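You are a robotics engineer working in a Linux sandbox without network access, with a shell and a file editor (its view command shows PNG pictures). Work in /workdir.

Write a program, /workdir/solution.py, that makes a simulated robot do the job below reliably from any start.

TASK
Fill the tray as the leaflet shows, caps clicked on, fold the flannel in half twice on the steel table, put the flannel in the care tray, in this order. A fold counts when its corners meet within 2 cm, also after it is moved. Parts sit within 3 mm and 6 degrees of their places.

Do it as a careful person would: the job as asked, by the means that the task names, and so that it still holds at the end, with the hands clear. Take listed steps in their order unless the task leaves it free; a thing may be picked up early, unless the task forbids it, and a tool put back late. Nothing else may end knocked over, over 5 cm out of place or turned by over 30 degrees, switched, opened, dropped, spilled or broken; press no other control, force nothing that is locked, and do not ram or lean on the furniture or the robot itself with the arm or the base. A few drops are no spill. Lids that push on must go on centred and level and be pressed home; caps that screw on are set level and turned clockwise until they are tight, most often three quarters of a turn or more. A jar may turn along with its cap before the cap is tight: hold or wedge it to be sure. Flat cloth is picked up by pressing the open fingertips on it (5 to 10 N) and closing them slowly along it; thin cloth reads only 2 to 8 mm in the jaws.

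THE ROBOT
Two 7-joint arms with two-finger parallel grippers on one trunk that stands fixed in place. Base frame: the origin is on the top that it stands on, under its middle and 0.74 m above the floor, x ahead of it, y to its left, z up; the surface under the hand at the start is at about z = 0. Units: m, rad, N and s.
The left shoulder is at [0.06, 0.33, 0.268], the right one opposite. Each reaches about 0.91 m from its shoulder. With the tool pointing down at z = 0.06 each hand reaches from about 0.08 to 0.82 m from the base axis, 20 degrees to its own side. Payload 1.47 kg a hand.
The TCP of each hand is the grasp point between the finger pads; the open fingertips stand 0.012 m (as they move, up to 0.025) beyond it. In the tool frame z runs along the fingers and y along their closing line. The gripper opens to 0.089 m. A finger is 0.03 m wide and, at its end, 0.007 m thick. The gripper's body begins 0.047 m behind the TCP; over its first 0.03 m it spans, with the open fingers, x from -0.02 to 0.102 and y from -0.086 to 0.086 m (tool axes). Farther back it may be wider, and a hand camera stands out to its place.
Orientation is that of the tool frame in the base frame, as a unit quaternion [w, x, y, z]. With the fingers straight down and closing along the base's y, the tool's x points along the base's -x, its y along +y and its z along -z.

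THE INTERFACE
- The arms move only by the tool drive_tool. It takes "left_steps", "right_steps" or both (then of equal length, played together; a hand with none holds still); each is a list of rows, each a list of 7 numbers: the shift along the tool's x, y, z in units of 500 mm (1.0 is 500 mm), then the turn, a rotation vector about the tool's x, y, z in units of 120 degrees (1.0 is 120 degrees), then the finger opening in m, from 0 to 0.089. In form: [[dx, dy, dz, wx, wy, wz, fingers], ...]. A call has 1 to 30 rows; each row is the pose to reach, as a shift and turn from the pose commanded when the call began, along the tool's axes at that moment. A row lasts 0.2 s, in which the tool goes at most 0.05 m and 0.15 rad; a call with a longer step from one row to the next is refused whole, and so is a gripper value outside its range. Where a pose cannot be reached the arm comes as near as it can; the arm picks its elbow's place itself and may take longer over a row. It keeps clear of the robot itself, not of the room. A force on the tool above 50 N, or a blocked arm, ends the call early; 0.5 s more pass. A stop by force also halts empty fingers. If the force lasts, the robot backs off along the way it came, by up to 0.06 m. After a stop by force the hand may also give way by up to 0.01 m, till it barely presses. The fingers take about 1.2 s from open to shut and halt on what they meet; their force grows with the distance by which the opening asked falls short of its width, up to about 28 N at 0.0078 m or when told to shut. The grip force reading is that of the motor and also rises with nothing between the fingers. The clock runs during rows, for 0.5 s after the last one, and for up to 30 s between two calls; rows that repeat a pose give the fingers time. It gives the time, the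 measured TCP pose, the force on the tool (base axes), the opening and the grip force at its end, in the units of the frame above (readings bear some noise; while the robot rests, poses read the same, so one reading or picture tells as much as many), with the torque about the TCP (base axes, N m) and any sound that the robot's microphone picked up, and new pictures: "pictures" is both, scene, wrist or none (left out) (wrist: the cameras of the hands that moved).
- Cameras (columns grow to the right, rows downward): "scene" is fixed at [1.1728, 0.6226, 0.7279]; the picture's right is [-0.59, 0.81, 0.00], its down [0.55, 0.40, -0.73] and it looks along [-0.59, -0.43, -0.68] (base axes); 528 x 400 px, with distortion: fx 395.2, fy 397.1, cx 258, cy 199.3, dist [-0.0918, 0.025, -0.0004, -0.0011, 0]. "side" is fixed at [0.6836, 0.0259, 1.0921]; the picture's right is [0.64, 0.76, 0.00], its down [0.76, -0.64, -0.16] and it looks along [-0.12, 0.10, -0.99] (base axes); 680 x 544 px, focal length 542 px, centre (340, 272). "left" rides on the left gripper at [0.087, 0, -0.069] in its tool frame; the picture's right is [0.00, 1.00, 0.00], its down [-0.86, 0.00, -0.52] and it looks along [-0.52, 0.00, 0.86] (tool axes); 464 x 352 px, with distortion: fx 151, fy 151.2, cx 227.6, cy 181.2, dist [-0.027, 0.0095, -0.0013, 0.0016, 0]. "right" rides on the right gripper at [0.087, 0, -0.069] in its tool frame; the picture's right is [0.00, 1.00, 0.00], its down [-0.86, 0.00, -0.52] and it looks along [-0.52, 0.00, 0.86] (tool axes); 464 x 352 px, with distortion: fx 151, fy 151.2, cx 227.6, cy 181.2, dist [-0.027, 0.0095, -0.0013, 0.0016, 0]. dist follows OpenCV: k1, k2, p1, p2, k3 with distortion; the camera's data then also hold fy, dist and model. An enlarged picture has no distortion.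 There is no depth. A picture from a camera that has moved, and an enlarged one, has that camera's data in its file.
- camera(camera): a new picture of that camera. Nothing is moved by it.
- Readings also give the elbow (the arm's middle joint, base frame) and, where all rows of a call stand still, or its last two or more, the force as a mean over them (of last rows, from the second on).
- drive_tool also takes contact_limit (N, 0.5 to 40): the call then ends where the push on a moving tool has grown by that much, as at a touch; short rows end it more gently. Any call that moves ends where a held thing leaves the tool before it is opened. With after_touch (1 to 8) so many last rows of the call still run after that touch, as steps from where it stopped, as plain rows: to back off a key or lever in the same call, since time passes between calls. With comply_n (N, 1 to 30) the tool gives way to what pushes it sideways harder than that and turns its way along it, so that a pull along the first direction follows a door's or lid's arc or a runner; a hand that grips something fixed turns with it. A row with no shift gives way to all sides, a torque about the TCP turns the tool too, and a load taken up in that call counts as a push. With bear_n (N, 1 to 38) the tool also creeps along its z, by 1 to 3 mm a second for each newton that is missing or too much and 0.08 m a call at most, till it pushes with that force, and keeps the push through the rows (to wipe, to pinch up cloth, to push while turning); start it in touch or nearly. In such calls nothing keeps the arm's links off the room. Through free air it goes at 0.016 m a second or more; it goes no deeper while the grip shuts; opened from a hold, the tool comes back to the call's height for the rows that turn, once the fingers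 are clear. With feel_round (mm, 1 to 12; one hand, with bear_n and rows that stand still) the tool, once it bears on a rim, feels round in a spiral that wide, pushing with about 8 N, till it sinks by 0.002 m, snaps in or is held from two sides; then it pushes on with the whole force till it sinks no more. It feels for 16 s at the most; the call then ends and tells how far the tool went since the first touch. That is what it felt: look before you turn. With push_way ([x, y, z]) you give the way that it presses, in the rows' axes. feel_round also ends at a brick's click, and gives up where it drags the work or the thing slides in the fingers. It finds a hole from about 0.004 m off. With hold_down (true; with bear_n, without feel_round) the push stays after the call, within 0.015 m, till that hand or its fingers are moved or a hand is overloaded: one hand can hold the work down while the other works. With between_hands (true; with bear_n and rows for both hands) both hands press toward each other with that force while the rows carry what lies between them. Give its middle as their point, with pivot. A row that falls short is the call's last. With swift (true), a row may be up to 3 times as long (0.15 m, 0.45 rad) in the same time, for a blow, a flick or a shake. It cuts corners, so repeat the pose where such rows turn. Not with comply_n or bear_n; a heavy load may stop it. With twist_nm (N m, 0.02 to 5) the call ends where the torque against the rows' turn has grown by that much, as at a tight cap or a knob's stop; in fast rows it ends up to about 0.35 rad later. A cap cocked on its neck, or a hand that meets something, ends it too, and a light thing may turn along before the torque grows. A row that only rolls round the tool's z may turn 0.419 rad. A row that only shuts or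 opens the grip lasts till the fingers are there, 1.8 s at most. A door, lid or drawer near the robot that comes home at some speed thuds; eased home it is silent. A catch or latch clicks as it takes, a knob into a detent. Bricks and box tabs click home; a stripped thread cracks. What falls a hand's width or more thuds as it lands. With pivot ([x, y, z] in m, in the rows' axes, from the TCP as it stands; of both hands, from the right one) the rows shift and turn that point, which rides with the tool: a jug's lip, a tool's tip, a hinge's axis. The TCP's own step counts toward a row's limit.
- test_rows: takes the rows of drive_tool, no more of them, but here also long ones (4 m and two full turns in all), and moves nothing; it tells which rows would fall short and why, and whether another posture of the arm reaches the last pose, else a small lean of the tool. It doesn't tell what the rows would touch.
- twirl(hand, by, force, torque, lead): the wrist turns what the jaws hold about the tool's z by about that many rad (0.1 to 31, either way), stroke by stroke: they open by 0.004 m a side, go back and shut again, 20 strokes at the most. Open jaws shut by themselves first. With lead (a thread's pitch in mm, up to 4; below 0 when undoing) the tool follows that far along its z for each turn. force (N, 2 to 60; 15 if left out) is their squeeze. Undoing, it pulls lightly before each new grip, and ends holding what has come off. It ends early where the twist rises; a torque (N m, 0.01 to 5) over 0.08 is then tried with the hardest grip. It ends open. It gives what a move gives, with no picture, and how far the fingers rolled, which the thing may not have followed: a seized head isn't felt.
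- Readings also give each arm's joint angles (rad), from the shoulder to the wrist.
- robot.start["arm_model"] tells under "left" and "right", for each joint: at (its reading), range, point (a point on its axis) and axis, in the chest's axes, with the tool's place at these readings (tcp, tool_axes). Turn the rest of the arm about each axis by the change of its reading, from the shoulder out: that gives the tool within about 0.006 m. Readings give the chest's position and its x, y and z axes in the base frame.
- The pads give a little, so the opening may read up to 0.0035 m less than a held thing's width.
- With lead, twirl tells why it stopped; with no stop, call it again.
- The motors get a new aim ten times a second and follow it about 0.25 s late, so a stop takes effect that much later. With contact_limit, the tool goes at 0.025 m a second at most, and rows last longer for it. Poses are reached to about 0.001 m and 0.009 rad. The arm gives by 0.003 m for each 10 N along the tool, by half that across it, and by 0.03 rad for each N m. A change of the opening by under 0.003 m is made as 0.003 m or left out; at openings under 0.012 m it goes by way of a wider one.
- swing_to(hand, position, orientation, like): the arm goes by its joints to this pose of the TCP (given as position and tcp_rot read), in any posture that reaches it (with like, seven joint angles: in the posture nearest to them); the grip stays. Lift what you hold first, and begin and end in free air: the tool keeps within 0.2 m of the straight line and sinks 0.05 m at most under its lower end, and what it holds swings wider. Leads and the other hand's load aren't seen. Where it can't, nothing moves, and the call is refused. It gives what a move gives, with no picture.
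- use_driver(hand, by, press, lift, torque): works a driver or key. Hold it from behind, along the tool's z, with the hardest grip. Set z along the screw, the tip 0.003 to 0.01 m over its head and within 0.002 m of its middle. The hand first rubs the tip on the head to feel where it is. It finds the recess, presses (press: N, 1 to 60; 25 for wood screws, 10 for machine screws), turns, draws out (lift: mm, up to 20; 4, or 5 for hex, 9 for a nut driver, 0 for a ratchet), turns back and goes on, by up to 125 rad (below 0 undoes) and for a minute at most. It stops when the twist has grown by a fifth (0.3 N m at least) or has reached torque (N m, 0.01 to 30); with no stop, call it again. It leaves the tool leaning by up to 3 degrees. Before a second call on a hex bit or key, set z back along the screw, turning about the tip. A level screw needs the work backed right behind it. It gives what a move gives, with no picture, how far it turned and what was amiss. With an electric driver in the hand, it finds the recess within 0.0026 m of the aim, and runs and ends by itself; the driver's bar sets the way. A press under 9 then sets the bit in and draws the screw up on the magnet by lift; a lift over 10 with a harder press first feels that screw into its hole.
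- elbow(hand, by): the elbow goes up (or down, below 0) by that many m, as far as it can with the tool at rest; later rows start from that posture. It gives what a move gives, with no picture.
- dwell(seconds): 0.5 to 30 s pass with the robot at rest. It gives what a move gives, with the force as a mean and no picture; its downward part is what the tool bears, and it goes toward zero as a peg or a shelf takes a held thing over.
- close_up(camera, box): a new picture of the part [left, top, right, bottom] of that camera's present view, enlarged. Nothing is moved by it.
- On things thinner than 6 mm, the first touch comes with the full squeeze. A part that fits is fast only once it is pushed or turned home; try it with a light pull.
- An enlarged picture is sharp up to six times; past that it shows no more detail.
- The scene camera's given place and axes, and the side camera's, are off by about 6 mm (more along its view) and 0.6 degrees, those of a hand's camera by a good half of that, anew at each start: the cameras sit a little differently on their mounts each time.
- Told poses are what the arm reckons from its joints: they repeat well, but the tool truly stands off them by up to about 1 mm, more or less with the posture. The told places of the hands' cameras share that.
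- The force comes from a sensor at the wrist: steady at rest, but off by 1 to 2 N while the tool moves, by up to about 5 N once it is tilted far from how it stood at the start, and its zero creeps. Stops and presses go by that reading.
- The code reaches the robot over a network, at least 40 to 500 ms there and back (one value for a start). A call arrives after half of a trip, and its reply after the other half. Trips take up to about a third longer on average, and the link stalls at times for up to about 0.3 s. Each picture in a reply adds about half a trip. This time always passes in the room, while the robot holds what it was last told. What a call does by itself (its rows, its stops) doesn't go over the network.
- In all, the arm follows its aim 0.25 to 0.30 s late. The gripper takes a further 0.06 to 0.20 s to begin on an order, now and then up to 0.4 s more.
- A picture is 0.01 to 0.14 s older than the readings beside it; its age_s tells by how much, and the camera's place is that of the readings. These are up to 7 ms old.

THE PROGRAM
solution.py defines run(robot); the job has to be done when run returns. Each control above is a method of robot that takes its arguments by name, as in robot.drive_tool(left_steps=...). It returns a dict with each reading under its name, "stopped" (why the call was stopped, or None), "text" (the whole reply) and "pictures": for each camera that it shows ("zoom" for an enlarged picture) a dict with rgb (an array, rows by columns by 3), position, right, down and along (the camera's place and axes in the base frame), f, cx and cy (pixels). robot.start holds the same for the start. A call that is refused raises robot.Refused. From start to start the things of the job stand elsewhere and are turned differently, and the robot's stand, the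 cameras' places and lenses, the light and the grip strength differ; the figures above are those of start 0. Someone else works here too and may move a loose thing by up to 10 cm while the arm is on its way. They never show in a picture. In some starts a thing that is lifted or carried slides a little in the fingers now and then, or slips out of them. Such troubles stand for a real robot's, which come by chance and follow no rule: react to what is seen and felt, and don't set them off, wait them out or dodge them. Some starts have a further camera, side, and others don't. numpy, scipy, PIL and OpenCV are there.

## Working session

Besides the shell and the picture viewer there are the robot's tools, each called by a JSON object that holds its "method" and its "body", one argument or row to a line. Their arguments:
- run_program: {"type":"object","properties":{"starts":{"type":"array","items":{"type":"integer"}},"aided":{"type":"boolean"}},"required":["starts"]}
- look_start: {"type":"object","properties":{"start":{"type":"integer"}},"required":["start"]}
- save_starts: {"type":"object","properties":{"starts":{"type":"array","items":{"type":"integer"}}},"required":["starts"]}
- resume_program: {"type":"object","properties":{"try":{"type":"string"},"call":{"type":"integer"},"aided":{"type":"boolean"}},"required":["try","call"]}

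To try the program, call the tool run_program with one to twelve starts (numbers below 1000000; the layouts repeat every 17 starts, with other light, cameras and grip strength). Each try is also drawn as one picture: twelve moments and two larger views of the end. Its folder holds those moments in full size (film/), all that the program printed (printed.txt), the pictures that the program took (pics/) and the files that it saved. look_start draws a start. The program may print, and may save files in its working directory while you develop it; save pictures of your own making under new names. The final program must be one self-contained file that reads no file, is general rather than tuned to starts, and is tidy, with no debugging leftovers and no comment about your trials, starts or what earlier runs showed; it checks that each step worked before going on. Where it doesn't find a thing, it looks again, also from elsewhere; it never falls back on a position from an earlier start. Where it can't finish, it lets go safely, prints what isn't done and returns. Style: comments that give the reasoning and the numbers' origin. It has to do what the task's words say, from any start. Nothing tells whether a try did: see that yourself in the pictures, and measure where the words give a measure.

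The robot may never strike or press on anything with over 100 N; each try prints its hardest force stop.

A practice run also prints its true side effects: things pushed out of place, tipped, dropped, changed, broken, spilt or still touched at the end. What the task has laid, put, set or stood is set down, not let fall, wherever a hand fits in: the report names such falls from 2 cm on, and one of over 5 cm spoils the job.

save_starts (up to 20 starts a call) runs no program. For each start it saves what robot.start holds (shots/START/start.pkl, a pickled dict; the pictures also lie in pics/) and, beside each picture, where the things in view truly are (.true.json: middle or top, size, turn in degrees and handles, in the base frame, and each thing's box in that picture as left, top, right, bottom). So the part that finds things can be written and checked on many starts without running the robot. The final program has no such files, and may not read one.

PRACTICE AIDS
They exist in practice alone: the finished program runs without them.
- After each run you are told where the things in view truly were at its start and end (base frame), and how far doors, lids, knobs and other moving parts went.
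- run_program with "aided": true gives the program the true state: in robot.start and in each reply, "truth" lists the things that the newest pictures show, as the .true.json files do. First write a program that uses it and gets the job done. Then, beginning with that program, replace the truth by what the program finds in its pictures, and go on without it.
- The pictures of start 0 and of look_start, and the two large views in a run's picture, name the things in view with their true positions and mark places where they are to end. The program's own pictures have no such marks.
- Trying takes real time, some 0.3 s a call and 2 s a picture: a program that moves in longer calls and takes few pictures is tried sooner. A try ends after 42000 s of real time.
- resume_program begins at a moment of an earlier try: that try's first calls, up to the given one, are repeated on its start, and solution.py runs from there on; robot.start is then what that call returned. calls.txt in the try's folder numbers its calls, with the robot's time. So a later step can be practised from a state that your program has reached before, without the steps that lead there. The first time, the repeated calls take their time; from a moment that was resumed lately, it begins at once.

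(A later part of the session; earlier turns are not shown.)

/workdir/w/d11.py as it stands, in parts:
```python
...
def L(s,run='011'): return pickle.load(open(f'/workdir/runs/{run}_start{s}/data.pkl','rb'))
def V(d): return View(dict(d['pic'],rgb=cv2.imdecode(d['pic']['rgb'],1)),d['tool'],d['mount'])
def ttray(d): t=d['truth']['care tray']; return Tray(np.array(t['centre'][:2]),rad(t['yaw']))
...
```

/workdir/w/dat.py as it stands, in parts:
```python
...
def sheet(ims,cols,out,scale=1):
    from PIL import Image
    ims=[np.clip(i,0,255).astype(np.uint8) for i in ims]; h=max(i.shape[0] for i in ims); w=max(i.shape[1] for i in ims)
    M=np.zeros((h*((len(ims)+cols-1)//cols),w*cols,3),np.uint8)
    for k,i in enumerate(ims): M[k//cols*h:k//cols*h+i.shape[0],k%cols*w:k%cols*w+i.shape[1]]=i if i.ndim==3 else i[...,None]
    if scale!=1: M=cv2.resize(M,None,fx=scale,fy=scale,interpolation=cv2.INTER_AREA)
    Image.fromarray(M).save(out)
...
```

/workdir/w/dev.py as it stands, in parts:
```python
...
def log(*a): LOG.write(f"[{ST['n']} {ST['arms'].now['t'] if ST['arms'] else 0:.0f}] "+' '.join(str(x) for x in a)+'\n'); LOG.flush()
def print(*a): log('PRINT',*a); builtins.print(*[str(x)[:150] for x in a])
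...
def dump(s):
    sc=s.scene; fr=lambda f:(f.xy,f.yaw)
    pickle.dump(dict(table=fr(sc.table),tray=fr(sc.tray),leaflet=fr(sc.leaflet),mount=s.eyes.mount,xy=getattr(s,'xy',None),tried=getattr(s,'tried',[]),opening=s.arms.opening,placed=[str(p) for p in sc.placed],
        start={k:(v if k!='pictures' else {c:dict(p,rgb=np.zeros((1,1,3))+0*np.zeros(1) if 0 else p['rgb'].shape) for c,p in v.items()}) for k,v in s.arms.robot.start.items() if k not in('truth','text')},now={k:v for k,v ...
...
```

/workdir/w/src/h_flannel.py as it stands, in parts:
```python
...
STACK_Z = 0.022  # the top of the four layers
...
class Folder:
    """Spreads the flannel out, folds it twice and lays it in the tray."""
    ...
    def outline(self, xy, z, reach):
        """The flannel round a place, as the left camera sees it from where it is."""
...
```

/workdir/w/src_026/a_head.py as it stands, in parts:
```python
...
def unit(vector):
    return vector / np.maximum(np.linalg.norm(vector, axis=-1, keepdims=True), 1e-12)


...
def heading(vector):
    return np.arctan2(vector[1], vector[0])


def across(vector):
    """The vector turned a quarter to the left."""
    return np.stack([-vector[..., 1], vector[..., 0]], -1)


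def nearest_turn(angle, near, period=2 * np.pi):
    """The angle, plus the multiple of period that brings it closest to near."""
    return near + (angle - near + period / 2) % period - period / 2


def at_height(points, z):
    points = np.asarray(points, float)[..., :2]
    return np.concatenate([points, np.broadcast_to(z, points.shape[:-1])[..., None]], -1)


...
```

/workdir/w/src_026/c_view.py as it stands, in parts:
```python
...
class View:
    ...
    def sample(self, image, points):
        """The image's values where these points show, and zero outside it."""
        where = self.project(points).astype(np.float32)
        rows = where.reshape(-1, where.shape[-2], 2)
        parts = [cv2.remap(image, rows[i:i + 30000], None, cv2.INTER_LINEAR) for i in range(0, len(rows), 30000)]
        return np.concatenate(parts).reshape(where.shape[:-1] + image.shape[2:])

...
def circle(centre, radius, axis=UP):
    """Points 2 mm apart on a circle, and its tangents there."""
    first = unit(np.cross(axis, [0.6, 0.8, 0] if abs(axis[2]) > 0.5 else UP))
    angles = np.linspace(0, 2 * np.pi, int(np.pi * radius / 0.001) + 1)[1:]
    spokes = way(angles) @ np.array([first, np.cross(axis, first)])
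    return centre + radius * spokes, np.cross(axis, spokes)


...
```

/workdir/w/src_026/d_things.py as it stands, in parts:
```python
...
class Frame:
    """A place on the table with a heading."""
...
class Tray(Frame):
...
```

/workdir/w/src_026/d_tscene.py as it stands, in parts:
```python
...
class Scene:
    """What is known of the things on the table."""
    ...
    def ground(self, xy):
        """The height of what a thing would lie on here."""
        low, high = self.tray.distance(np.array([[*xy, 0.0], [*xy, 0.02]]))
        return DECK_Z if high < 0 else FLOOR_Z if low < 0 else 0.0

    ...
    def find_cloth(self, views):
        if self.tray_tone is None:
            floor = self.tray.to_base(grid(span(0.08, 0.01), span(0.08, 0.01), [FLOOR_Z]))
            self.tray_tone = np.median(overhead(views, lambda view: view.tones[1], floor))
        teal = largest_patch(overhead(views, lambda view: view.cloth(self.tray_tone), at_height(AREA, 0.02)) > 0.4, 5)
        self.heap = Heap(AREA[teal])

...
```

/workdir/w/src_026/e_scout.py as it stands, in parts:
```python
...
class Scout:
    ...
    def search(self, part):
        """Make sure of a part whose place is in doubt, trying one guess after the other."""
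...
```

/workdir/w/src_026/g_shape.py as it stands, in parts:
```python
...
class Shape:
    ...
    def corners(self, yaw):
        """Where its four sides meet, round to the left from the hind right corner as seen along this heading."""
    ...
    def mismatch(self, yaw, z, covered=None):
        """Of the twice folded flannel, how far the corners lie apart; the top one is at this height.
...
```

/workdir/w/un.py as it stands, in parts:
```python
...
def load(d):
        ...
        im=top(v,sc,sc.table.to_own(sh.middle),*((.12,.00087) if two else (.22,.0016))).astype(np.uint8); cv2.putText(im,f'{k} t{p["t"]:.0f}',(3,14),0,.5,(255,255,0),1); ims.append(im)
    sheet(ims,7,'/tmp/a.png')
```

```bash
cd /workdir/w; cat d11.py | head -40; cat > sd.py <<'E'
"dataset of twice-folded looks with truth"
from d11 import *
from multiprocessing import Pool
def job(a):
    run,s=a; out=[]; D=L(s,run); fs=sorted(glob.glob(f'/workdir/runs/{run}_start{s}/state_*.pkl'))
    if not fs: return out
    S=pickle.load(open(fs[0],'rb')); sc=Scene(); sc.table=Frame(*S['table']); sc.tray=ttray(D[8]); sc.find_cloth([V(d) for d in D[:9]])
    last=None; prev=None; cd=None
    for d in D:
        t=d['truth'].get('flannel')
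        if not t: continue
        k=np.array(t['own_corners']); spread=cdist(k[:,:2],k[:,:2]).max(); tr=ttray(d)
        if d['tag'].endswith('second_fold/corner'): cd=d; last='C'; continue
        if d['tag'].endswith('look') and spread<.06 and t['lies_open']<.32:
            c=np.array(t['centre'][:2]); sc.tray=tr; tray=bool(sc.ground(c)); kind='tray' if tray else 'f2' if last=='C' else 'move'
            if kind!='move': out.append(dict(run=run,s=s,kind=kind,d=d,cd=cd if kind=='f2' else None,table=S['table'],tray=(tr.xy,tr.yaw),tone=sc.tray_tone,k=k,c=c,spread=spread))
        last=d['tag']
    return out
if __name__=='__main__':
    jobs=[(f.split('/')[-1][:3],f.split('start')[1]) for r in sys.argv[1:] for f in sorted(glob.glob(f'/workdir/runs/{r}_start*'))]
    R=sum(Pool(2).map(job,jobs),[]); pickle.dump(R,open('/workdir/w/stacks.pkl','wb')); print(len(R))
    for kind in('f2','tray'): print(kind,sorted(round(r['spread']*1e3) for r in R if r['kind']==kind))
E
time python3 sd.py 019 022 023 024 025 027
```

```text
from dat import *
g=lib(); globals().update({k:v for k,v in g.items() if k!='__name__'})
def L(s,run='011'): return pickle.load(open(f'/workdir/runs/{run}_start{s}/data.pkl','rb'))
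def V(d): return View(dict(d['pic'],rgb=cv2.imdecode(d['pic']['rgb'],1)),d['tool'],d['mount'])
def ttray(d): t=d['truth']['care tray']; return Tray(np.array(t['centre'][:2]),rad(t['yaw']))
def draw(im,v,pts,c=(255,0,255)):
    for u in v.project(pts): cv2.circle(im,tuple(np.clip(u,-99,999).astype(int)),0,c,-1)
    return im
147
f2 [5, 6, 6, 7, 7, 7, 8, 8, 8, 8, 8, 9, 9, 10, 10, 11, 11, 11, 11, 12, 12, 12, 12, 12, 12, 13, 13, 13, 13, 13, 13, 13, 14, 14, 14, 14, 14, 14, 14, 14, 15, 15, 15, 15, 15, 15, 16, 16, 16, 17, 17, 17, 17, 17, 17, 17, 18, 19, 20, 20, 21, 22, 23, 24, 25, 26, 28, 29, 29, 33, 34, 53]
tray [9, 9, 10, 10, 10, 11, 11, 11, 12, 12, 12, 13, 13, 13, 13, 13, 13, 14, 14, 14, 14, 15, 15, 15, 15, 15, 15, 16, 16, 16, 16, 16, 16, 16, 17, 17, 17, 17, 17, 17, 17, 17, 17, 18, 18, 18, 18, 19, 19, 19, 19, 20, 20, 20, 20, 20, 20, 20, 20, 21, 21, 21, 21, 22, 22, 23, 23, 23, 23, 23, 24, 28, 28, 31, 35]
real	0m7.465s
user	0m12.342s
sys	0m1.411s
```

```bash
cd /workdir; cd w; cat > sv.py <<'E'
from d11 import *
R=pickle.load(open('/workdir/w/stacks.pkl','rb'))
class Ey:
    def close(s,*a): return s.v
def prep(r):
    sc=Scene(); sc.table=Frame(*r['table']); sc.tray=Tray(*r['tray']); sc.tray_tone=r['tone']; f=Folder(None,Ey(),sc,None,None); f.eyes.v=V(r['d'])
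    sh=f.outline(r['c'],.014,.17); o=unit(r['k'][:,:2].mean(0)-r['c']); tray=r['kind']=='tray'
    y=nearest_turn(sc.tray.yaw,heading(o)+np.pi*.75,np.pi/2) if tray else sc.table.yaw
    return f,sh,y,STACK_Z+.004*tray
def crop(r,extra=None):
    f,sh,y,z=prep(r); c=sh.corners(y); out=unit(c[0]+c[3]-c[1]-c[2]); asd=across(out); v=sh.view
    a=np.arange(-.05,.02,.00025); g=c[0]-a[::-1][:,None,None]*0+a[:,None,None]*asd+a[None,:,None]*out
    im=v.sample(v.rgb,at_height(g,.014)); im=np.clip(im*150/np.median(im[:100,:100].max(2)),0,255).astype(np.uint8).copy()
    def px(P):
        P=np.array(P); P=v.eye+(P-v.eye)*(v.eye[2]-.014)/(v.eye[2]-P[2]); d=P[:2]-c[0]; return (int((d@out+.05)/.00025),int((d@asd+.05)/.00025))
    k=r['k'][np.argsort(r['k'][:,2])]
    for p,col in zip(k,[(255,0,0),(255,160,0),(255,255,0),(255,255,255)]): cv2.circle(im,px(p),4,col,1)
    cv2.putText(im,f"{r['run']} {r['s']} {r['kind']} {r['spread']*1e3:.0f} est {sh.mismatch(y,z)*1e3:.0f}",(3,14),0,.5,(255,255,0),1)
    if extra: extra(im,px,sh,y,z)
    return im
if __name__=='__main__':
    kind,a,b=sys.argv[1],int(sys.argv[2]),int(sys.argv[3])
    Q=sorted([r for r in R if r['kind']==kind],key=lambda r:-r['spread'])[a:b]
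    sheet([crop(r) for r in Q],6,'/tmp/a.png')
E
python3 sv.py tray 0 36
```

```text
(no output)
```

View /tmp/a.png

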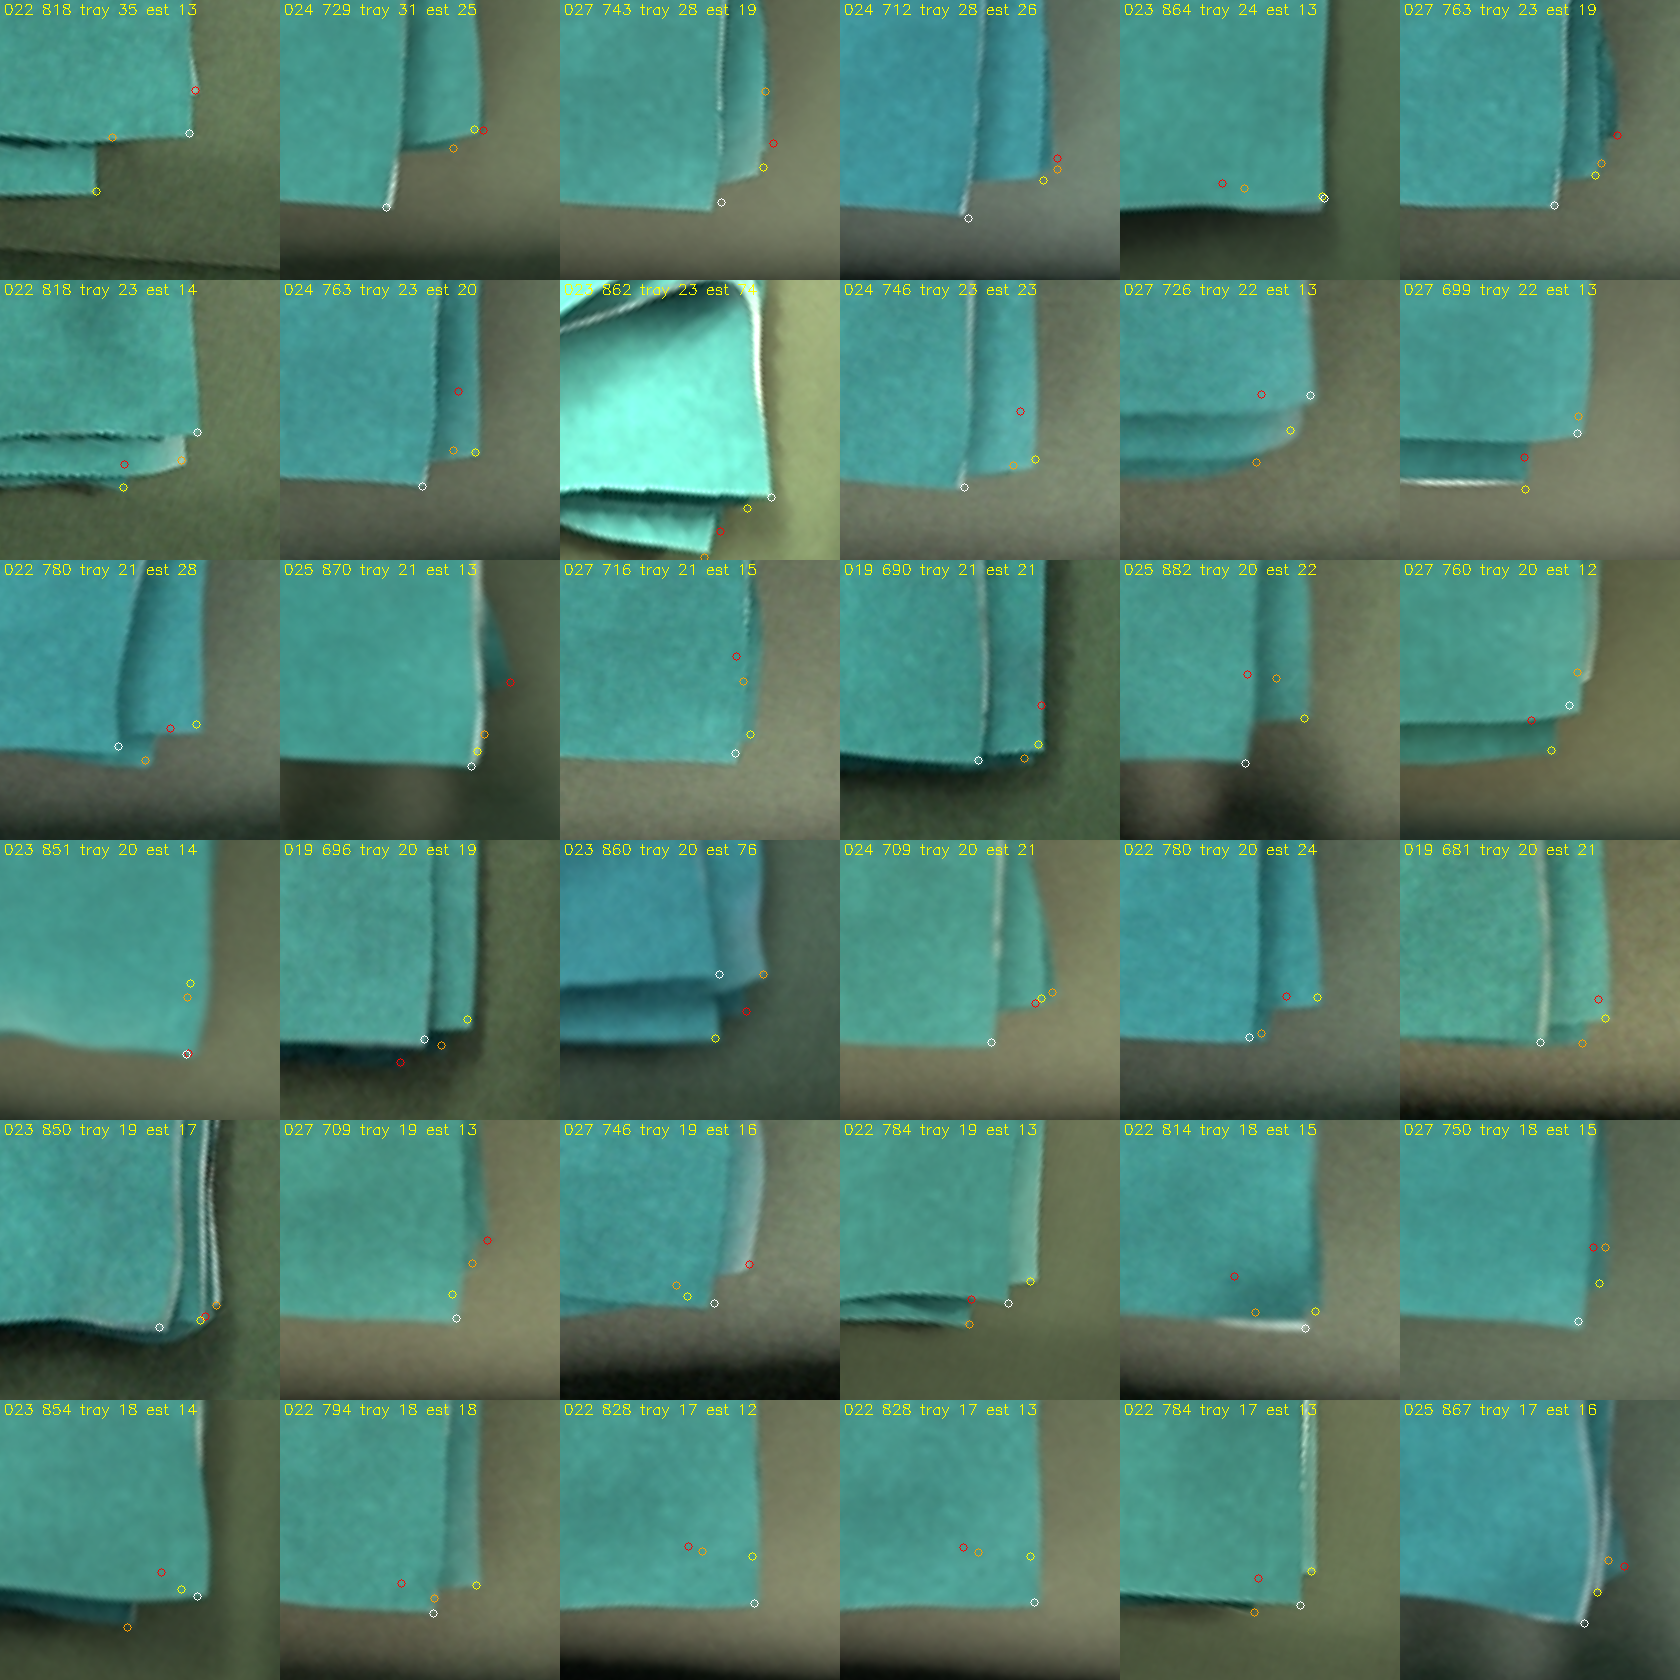

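```bash
cd /workdir/w; cat > dc.py <<'E'
import re,glob,sys,numpy as np
from scipy.spatial.distance import pdist
np.set_printoptions(linewidth=200,precision=1,suppress=True)
X=[]
for run in sys.argv[1:]:
  for f in sorted(glob.glob(f'/workdir/runs/{run}*/log.txt')):
    L=open(f).read().splitlines(); strip=None; prev=None
    for l in L:
        if ' look 1' in l and 'STRIP' in l: strip=np.array(eval(re.search(r'STRIP (\[\[.*\]\])',l).group(1)))
        if ' RES ' in l and 'STACK' in l:
            a=np.array(eval(re.search(r'STACK (\[\[.*\]\])',l).group(1)))[:,:2]; sp=pdist(np.r_[[[0,0]],a]).max()
            if 'second_fold' in l:
                m=(a[1]+a[2])/2-a[0]/2
                print('\n',run,f.split('start')[1][:3],'strip',strip[:,:2].ravel() if strip is not None else '','a',a[0],'b',a[2]-a[1],'m',m,'sp %.0f'%sp,end=' '); prev=a
            elif 'stow' in l and prev is not None:
                m=(a[1]+a[2])/2-a[0]/2; print('| a',a[0],'b',a[2]-a[1],'m',m,'sp %.0f'%sp,end=''); prev=None
E
python3 dc.py 023 024 025 027
```

```text
 023 850 strip [20  3 -4 -3] a [-4 -1] b [-4 -2] m [-9.   3.5] sp 13 | a [-4 -9] b [-10   0] m [-11.   -1.5] sp 19
 023 851 strip [ 25 -11  -1 -16] a [ -1 -15] b [-1 17] m [-4. -3.] sp 19 | a [ -3 -15] b [ 0 17] m [-2.5 -4. ] sp 20
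 023 854 strip [ 19  -1 -11  -3] a [-10  -2] b [2 2] m [ 6. -2.] sp 12 | a [-10  11] b [2 0] m [ 7.  -6.5] sp 18
 023 856 strip [16  2 -6  7] a [-5 11] b [-6  2] m [0.5 1.5] sp 12 | a [10  6] b [-11   4] m [0.5 1. ] sp 12
 023 857 strip [21 -1 -8 -8] a [-8 -8] b [6 1] m [-3.   1.5] sp 11 | a [ -1 -10] b [ 7 -7] m [ 3.  -5.5] sp 15
 023 859 strip [18  2 -1 -1] a [-2  2] b [-2 -2] m [12. -6.] sp 15 | a [-4 12] b [0 0] m [11. -4.] sp 16
 023 860 strip [11  1 -5  2] a [-6  4] b [-17  -3] m [ 4.5 -6.5] sp 17 | a [-9  5] b [-14  -4] m [  1.5 -14.5] sp 20
 023 861 strip [14 -3 -3 -3] a [-4  1] b [-11  -3] m [-0.5 -5. ] sp 11 | a [4 4] b [-14  -1] m [ 2.  -9.5] sp 14
 023 862 strip [24  3 -6  3] a [-8  5] b [ 2 -4] m [ 9.  -5.5] sp 17 | a [-5  5] b [ 3 -5] m [  8. -14.] sp 22
 023 864 strip [17  3 -4 -1] a [-5 -1] b [-7 -2] m [12.   0.5] sp 18 | a [ 5 -1] b [-3 -3] m [20. -3.] sp 24
 023 865 strip [17 10 -4  1] a [-6  4] b [-5 -6] m [ 0.5 -1. ] sp 8 
 024 699 strip [21  3  1 -4] a [ 1 -3] b [-5  1] m [-3.  3.] sp 8 | a [ 1 -7] b [-11   6] m [-4.   4.5] sp 15
 024 709 strip [18  2 -1 -2] a [-1  0] b [-3  2] m [ 3. -3.] sp 6 | a [ 4 -4] b [-13  10] m [-9.5  3. ] sp 21
 024 712 strip [16 -2 -1 -3] a [-1  0] b [-13   5] m [-6.   1.5] sp 14 | a [-1  2] b [-20   7] m [-15.5   5.5] sp 28
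 024 716 strip [18  2 -1 -2] a [-2  1] b [-4 -2] m [ 2.  -0.5] sp 5 | a [ 0 -9] b [-9 -1] m [-1.5  4. ] sp 10
 024 726 strip [18  3 -4  1] a [-6  4] b [-59 -14] m [-17.5 -11. ] sp 61 
 024 729 strip [11 -4 -4 -1] a [-4  3] b [-22  15] m [-8.  2.] sp 27 | a [-9  3] b [-23  15] m [-12.   4.] sp 31
 024 733 strip [17 -2 -1 -3] a [-1  0] b [-52 -10] m [-23.5  -7. ] sp 53 
 024 743 strip [19  4 -3  3] a [-3  6] b [-5 -2] m [-2.  2.] sp 7 | a [-2  6] b [-6  2] m [-6.  9.] sp 16
 024 746 strip [16  4 -2 -1] a [-4  2] b [-13  -3] m [-0.5 -1.5] sp 13 | a [-3 13] b [-20   4] m [-6.5  5.5] sp 23
 024 750 strip [14 -3 -3 -1] a [-3  3] b [-2 -4] m [ 5.5 -7.5] sp 13 | a [-2  9] b [-8  1] m [7. 1.] sp 13
 024 760 strip [18  5 -1 -1] a [-2  2] b [-8 -4] m [ 3. -4.] sp 9 
 024 763 strip [14  3 -8  4] a [-8  8] b [-8 -1] m [-5.   1.5] sp 14 | a [-3 15] b [-16   4] m [-4.5  8.5] sp 23
 025 867 strip [16 -7 -9 -8] a [-8 -8] b [-8  6] m [-6.  1.] sp 14 | a [-7 -4] b [-5  6] m [-10.   6.] sp 17
 025 868 strip [19 12 -1  1] a [-2  2] b [ -3 -12] m [-4.5 -1. ] sp 12 | a [-2  9] b [-8 -8] m [-6.   6.5] sp 15
 025 869 strip [16 -4 -1 -1] a [-1  1] b [-3  3] m [ 2. -5.] sp 8 | a [0 2] b [-9  6] m [-2.5 -1. ] sp 11
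 025 870 strip [17  6 -7  4] a [-8  6] b [-1 -2] m [-5.5  4. ] sp 12 | a [-8 12] b [-3  1] m [-8.5  9.5] sp 21
 025 872 strip [23 -3 -4 -9] a [-4 -8] b [-7  4] m [-1.5 -2. ] sp 9 | a [-3 -7] b [-6  8] m [-3.5 -1.5] sp 10
 025 873 strip [18  3  0 -3] a [ 1 -1] b [-5  0] m [ 4.  -0.5] sp 7 | a [0 0] b [-13   5] m [-1.5  0.5] sp 14
 025 875 strip [ 16   0  -7 -11] a [-6 -9] b [-12   3] m [-4. -2.] sp 14 | a [-4 -2] b [-11   3] m [-2.5  0.5] sp 11
 025 877 strip [13  1  1 -1] a [1 1] b [-8  0] m [-0.5 -1.5] sp 8 | a [3 0] b [-7  1] m [-4.   0.5] sp 9
 025 878 strip [18 -2 -1 -5] a [ 0 -3] b [-6  2] m [-4.   1.5] sp 8 | a [ 6 -1] b [-9  4] m [-3.5  7.5] sp 15
 025 880 strip [16  6 -2  2] a [-3  6] b [-7 -7] m [ 2.  -2.5] sp 10 | a [-7 11] b [-12  -1] m [-2.5  3. ] sp 14
 025 882 strip [18 -1 -1 -6] a [-1 -3] b [-14   6] m [-2.5  4.5] sp 15 | a [6 0] b [-16   9] m [ 2.  13.5] sp 20
 025 883 strip [20  0 -6 -1] a [-6  0] b [-3 -4] m [ 7.5 -6. ] sp 13 | a [-3  4] b [-3 -1] m [ 7.  -2.5] sp 11
 027 699 strip [16 -2 -4 -1] a [-3  1] b [1 2] m [ 20.  -17.5] sp 28 | a [-1  5] b [-2  1] m [ 12.5 -13. ] sp 21
 027 709 strip [18  1 -4  5] a [-4  6] b [-3  3] m [-12.5   8.5] sp 21 | a [-4  6] b [-1  2] m [-8.5 11. ] sp 19
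 027 712 strip [21  5 -6  8] a [-6 12] b [-4 -1] m [ 0.  -0.5] sp 13 | a [-2  9] b [-8 -1] m [-1.  3.] sp 9
 027 716 strip [19  2 -4  1] a [-4  6] b [-6  2] m [-4. 14.] sp 20 | a [1 6] b [-5  3] m [-2.  16.5] sp 21
 027 726 strip [19 15 -9 14] a [-10  14] b [  7 -18] m [ 12.5 -10. ] sp 33 | a [-2 16] b [  2 -12] m [ 8. -6.] sp 22
 027 726 strip [ 19  -2 -10   4] a [-9  8] b [-7 10] m [-2.  1.] sp 14 | a [-3  8] b [-7  9] m [2.  3.5] sp 12
 027 729 strip [16  0 -6  6] a [-6  8] b [ -7 -10] m [-4.5 -5. ] sp 15 | a [0 9] b [-10   0] m [-6.   1.5] sp 13
 027 733 strip [22  2 -3 -1] a [-4  2] b [-5  1] m [ 10.5 -13.5] sp 21 | a [0 4] b [-9  5] m [ 4.5 -8.5] sp 16
 027 743 strip [21  1 -6  8] a [-6 10] b [-9 -1] m [-17.5   8.5] sp 28 | a [ 2 13] b [-13   6] m [-8.5 14.5] sp 28
 027 746 strip [13 -2 -4  0] a [-3  1] b [-10   6] m [17.5 -3.5] sp 25 | a [2 1] b [-13   4] m [11.5 -2.5] sp 19
 027 750 strip [15 -6 -1  0] a [-2  1] b [-5  7] m [-4.5 11. ] sp 17 | a [ 2 -1] b [-7  8] m [-4.5 11.5] sp 18
 027 760 strip [15  1 -4  0] a [-3  0] b [-5  0] m [ 15. -23.] sp 30 | a [4 6] b [-5  5] m [  6.5 -13.5] sp 20
 027 760 strip [21  1 -6 -1] a [-5 -1] b [-11   8] m [-5.   2.5] sp 14 
 027 763 strip [14  3 -5  5] a [-6  7] b [-11   0] m [-13.5   4.5] sp 23 | a [-5  6] b [-12   4] m [-11.5   7. ] sp 23
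```

```bash
cd /workdir/w; cat > f1.py <<'E'
import re,glob,sys,numpy as np
np.set_printoptions(linewidth=200,precision=1,suppress=True)
X=[]
for run in sys.argv[1:]:
  for f in sorted(glob.glob(f'/workdir/runs/{run}*/log.txt')):
    L=open(f).read().splitlines()
    for i,l in enumerate(L):
        if l.endswith('] first_fold'):
            m=re.search(r'truth (\[\[.*\]\])',L[i-1]); est=np.array(eval(re.search(r'at (\[\[.*?\]\])',L[i-1]).group(1)))
            nx=[x for x in L[i:i+14] if 'shot laid' in x]; tk=[x for x in L[i:i+14] if '  take' in x]; ly=[x for x in L[i:i+14] if '  lay' in x]
            if not m or not nx: continue
            a=np.array(eval(m.group(1)))[:,:2]; b=np.array(eval(re.search(r'(\[\[.*\]\])',nx[0]).group(1)))[:,:2]
            o=np.argmax((a-a.mean(0))@np.array([[-1,-1],[1,-1],[1,1],[-1,1]]).T,0); a=a[o]; b=b[o]
            w=[round(float(x)*1e3) for x in re.findall(r"\((\d\.\d+)",tk[0])]
            row=np.r_[b[0]-a[0],b[1]-a[1],b[3]-a[0],b[2]-a[1],(est-a).ravel(),w]; X.append(row)
            print(run,f.split('start')[1][:3],'dragR',row[:2],'dragL',row[2:4],'topR',row[4:6],'topL',row[6:8],'est-true',row[8:16],w)
X=np.array(X); print(X.mean(0)); print(X.std(0)); print('sideR',np.std(X[:,5]-X[:,1]),'sideL',np.std(X[:,7]-X[:,3])); print(np.corrcoef(np.c_[X[:,5]-X[:,1],X[:,7]-X[:,3],X[:,[1,3,5,7,9,11,13,15,16,17]]].T)[:2].round(2)*10)
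E
python3 f1.py 023 024 025 027
```

```text
023 850 dragR [  3 -12] dragL [ 1 -2] topR [ 7 -9] topL [-18  -5] est-true [ 1 -5  6 -3  5  3  3  5] [7, 6]
023 851 dragR [ 1 -6] dragL [ 2 -3] topR [ 1 10] topL [-24   8] est-true [-3  5  3 -1  1  9 -2  8] [5, 4]
023 854 dragR [-1 -8] dragL [ 3 -2] topR [10 -5] topL [-16  -2] est-true [ 5 -4  6 -7  3  5  0  4] [5, 5]
023 856 dragR [ 0 -3] dragL [1 2] topR [  5 -10] topL [-15   0] est-true [-5 -3  6 -5  2  5 -2  1] [8, 8]
023 857 dragR [-1 -9] dragL [ 2 -7] topR [ 7 -1] topL [-19  -5] est-true [-3  1  4 -5  2  5 -3  7] [8, 6]
023 859 dragR [-1 -4] dragL [ 1 -1] topR [ 1 -3] topL [-17  -3] est-true [-6 -1  5 -4 -1  4 -5  3] [6, 5]
023 860 dragR [-2 -3] dragL [ 1 -2] topR [ 3 -5] topL [-10  -3] est-true [-7 -3  5 -3  1  5 -3  3] [7, 8]
023 861 dragR [ 0 -6] dragL [0 0] topR [ 2 -3] topL [-15   3] est-true [-4 -2  3  1  0  7 -2  5] [7, 5]
023 862 dragR [-2 -2] dragL [ 0 -2] topR [ 4 -5] topL [-24  -5] est-true [-8  1 -1 -3  0  5 -4  4] [7, 5]
023 862 dragR [ -3 -15] dragL [ -4 -22] topR [ 0 49] topL [-6 45] est-true [-5 -2  4 -6  3  3 -1  5] [7, 6]
023 864 dragR [  1 -10] dragL [ 1 -2] topR [ 5 -9] topL [-16  -5] est-true [-3 -2  7 -2  2  5 -2  3] [8, 7]
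023 865 dragR [ 1 -6] dragL [2 2] topR [ 5 -7] topL [-15  -7] est-true [-4 -4  4 -2 -4  5 -3  3] [8, 5]
023 865 dragR [  8 -24] dragL [10 -1] topR [ 3 52] topL [-10  53] est-true [-2 -1  9  3  3  1 -3  3] [7, 7]
024 699 dragR [-1 -2] dragL [1 0] topR [-2  2] topL [-20  -3] est-true [-6  2  3 -3  3  5  0  5] [7, 5]
024 709 dragR [-1 -4] dragL [ 0 -1] topR [ 0 -2] topL [-18  -3] est-true [-8 -1  4 -1 -1  5 -3  4] [6, 5]
024 712 dragR [ 1 -5] dragL [ 1 -1] topR [ 2 -2] topL [-15   1] est-true [-2 -3  7 -4  1  5  1  5] [6, 5]
024 716 dragR [ 2 -5] dragL [4 8] topR [ 2 -3] topL [-14   6] est-true [-4 -1  3  0  2  4 -2  4] [6, 5]
024 726 dragR [ 0 -3] dragL [1 1] topR [ 5 -5] topL [-17  -2] est-true [-5 -1  5 -2  0  6 -4  3] [7, 5]
024 729 dragR [ 0 -7] dragL [ 0 -3] topR [ 5 -6] topL [-12   1] est-true [-2 -4  6 -3  0  5 -1  4] [6, 5]
024 733 dragR [ 1 -4] dragL [3 6] topR [ 2 -1] topL [-14   8] est-true [-3 -1  4 -2  3  4 -1  4] [6, 5]
024 743 dragR [ 2 -6] dragL [2 0] topR [ 4 -9] topL [-17  -3] est-true [-5 -3  6 -6  3  4 -2  1] [6, 8]
024 746 dragR [ 1 -7] dragL [2 1] topR [ 3 -7] topL [-14  -3] est-true [-3 -4  8 -2 -1  5 -1  2] [6, 5]
024 750 dragR [-2 -3] dragL [0 0] topR [ 1 -1] topL [-14   2] est-true [-6 -1  5 -4  4  3  0  5] [6, 5]
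024 760 dragR [ 0 -6] dragL [ 0 -1] topR [ 1 -5] topL [-17  -6] est-true [-8 -1  3 -4 -2  4 -4  4] [7, 5]
024 763 dragR [-1 -2] dragL [ 1 -1] topR [ 7 -6] topL [-13  -3] est-true [-3 -2  8 -1  0  5  0  3] [7, 8]
025 867 dragR [  1 -14] dragL [ 2 -4] topR [ 9 -6] topL [-14   3] est-true [-2 -6  7 -1  3  6 -2  7] [8, 6]
025 868 dragR [ 2 -3] dragL [4 8] topR [ 3 -4] topL [-15  -4] est-true [-5  0  6 -1 -1  5 -2  3] [7, 5]
025 869 dragR [ 0 -2] dragL [0 2] topR [1 0] topL [-16   7] est-true [-5  0  2 -2  3  4 -2  4] [5, 5]
025 870 dragR [-1  0] dragL [-1  1] topR [ 6 -4] topL [-18  -4] est-true [-5 -1  5 -3  0  6 -3  4] [8, 6]
025 872 dragR [  0 -15] dragL [ 1 -4] topR [ 3 -6] topL [-21  -2] est-true [-5 -2  3 -4  3  4 -2  2] [8, 7]
025 873 dragR [ 0 -4] dragL [0 0] topR [ 0 -2] topL [-19  -3] est-true [-8  1  2 -2 -1  6 -3  4] [7, 5]
025 875 dragR [ -1 -10] dragL [ 1 -3] topR [6 1] topL [-15  -3] est-true [-1 -1  7 -1  3  2  0  2] [8, 5]
025 877 dragR [-3 -2] dragL [ -3 -10] topR [-4 -1] topL [-16 -11] est-true [-7 -2  6 -3  1  3 -2  7] [7, 5]
025 878 dragR [ 0 -7] dragL [3 0] topR [ 0 -3] topL [-15   3] est-true [-5 -2  4  1  2  7 -1  4] [7, 5]
025 880 dragR [ 3 -6] dragL [2 4] topR [ 5 -8] topL [-15  -2] est-true [-5 -3  6 -2  2  6 -1  3] [6, 8]
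025 882 dragR [-1  0] dragL [ 0 -3] topR [0 6] topL [-18  -2] est-true [-7  3  2  1 -4  7 -3  6] [7, 5]
025 883 dragR [  1 -14] dragL [ 1 -3] topR [  8 -14] topL [-18  -3] est-true [-2 -4  3 -2  1  6 -2  2] [8, 8]
027 699 dragR [ 0 -1] dragL [0 2] topR [ 3 -1] topL [-17   4] est-true [-3  1  6 -1  5  4 -1  5] [6, 5]
027 709 dragR [ 2 -5] dragL [0 3] topR [  6 -10] topL [-19   2] est-true [-4 -3  4 -5  9  2 -4  1] [5, 11]
027 712 dragR [ 1 -5] dragL [0 0] topR [  7 -14] topL [-20  -5] est-true [ 1 -3  5 -6  7  2  0  7] [12, 6]
027 716 dragR [ 0 -6] dragL [1 1] topR [ 4 -7] topL [-18  -1] est-true [-6 -3  4 -2  1  4 -1  3] [7, 8]
027 726 dragR [ 1 -1] dragL [0 3] topR [ 10 -15] topL [-18 -12] est-true [-3 -3  6 -4  6  7 -5  2] [7, 6]
027 726 dragR [  0 -10] dragL [ 0 -3] topR [ 10 -14] topL [-19  -1] est-true [-3 -7  2 -2 -1  6 -5  3] [11, 12]
027 729 dragR [ 0 -3] dragL [2 2] topR [  7 -10] topL [-14   2] est-true [-4 -2  5 -2  5  3 -6  0] [12, 8]
027 729 dragR [ 1 -8] dragL [1 1] topR [ 3 -9] topL [-12   0] est-true [-3 -4  8 -2  4  2  0  3] [8, 5]
027 733 dragR [ 0 -4] dragL [1 2] topR [ 3 -3] topL [-21   0] est-true [-3 -1  3 -2  2  4 -1  2] [7, 6]
027 743 dragR [  3 -14] dragL [ 0 -1] topR [  9 -22] topL [-21  -2] est-true [ 0 -7  6 -5 11 -1  0  0] [12, 11]
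027 746 dragR [ 2 -8] dragL [2 2] topR [ 6 -8] topL [-11   4] est-true [-2 -4  9 -2  6  5 -4  2] [5, 7]
027 750 dragR [-1 -3] dragL [0 0] topR [ 0 -3] topL [-15   6] est-true [-7  0  4 -2  5  3  0  6] [5, 5]
027 760 dragR [ 1 -4] dragL [0 1] topR [ 5 -4] topL [-14   0] est-true [-5 -2  2 -3  3  5 -7  4] [7, 7]
027 760 dragR [ 2 -8] dragL [ 5 -5] topR [ 8 -7] topL [-15  -6] est-true [-4  2  6 -5  2  7 -3  5] [7, 7]
027 763 dragR [ 1 -7] dragL [ 0 -3] topR [  6 -12] topL [-14  -6] est-true [-2 -5  9 -3  5  3 -4  4] [7, 6]
[  0.4  -6.3   1.1  -0.7   4.   -3.3 -16.1   0.6  -3.9  -1.9   4.9  -2.6   2.1   4.5  -2.1   3.7   7.1   6.2]
[ 1.8  4.6  2.   4.4  3.2 12.   3.3 10.6  2.5  2.3  2.1  1.9  2.8  1.7  1.9  1.8  1.6  1.7]
sideR 14.349337139093251 sideL 12.626329094021454
[[10.   9.4 -6.4 -5.1  9.6  9.1  1.9  2.4 -1.8  1.9 -1.4 -1.3]
 [ 9.4 10.  -5.9 -6.   9.   9.4  0.8  1.2 -2.3  1.7 -0.7  0.1]]
```

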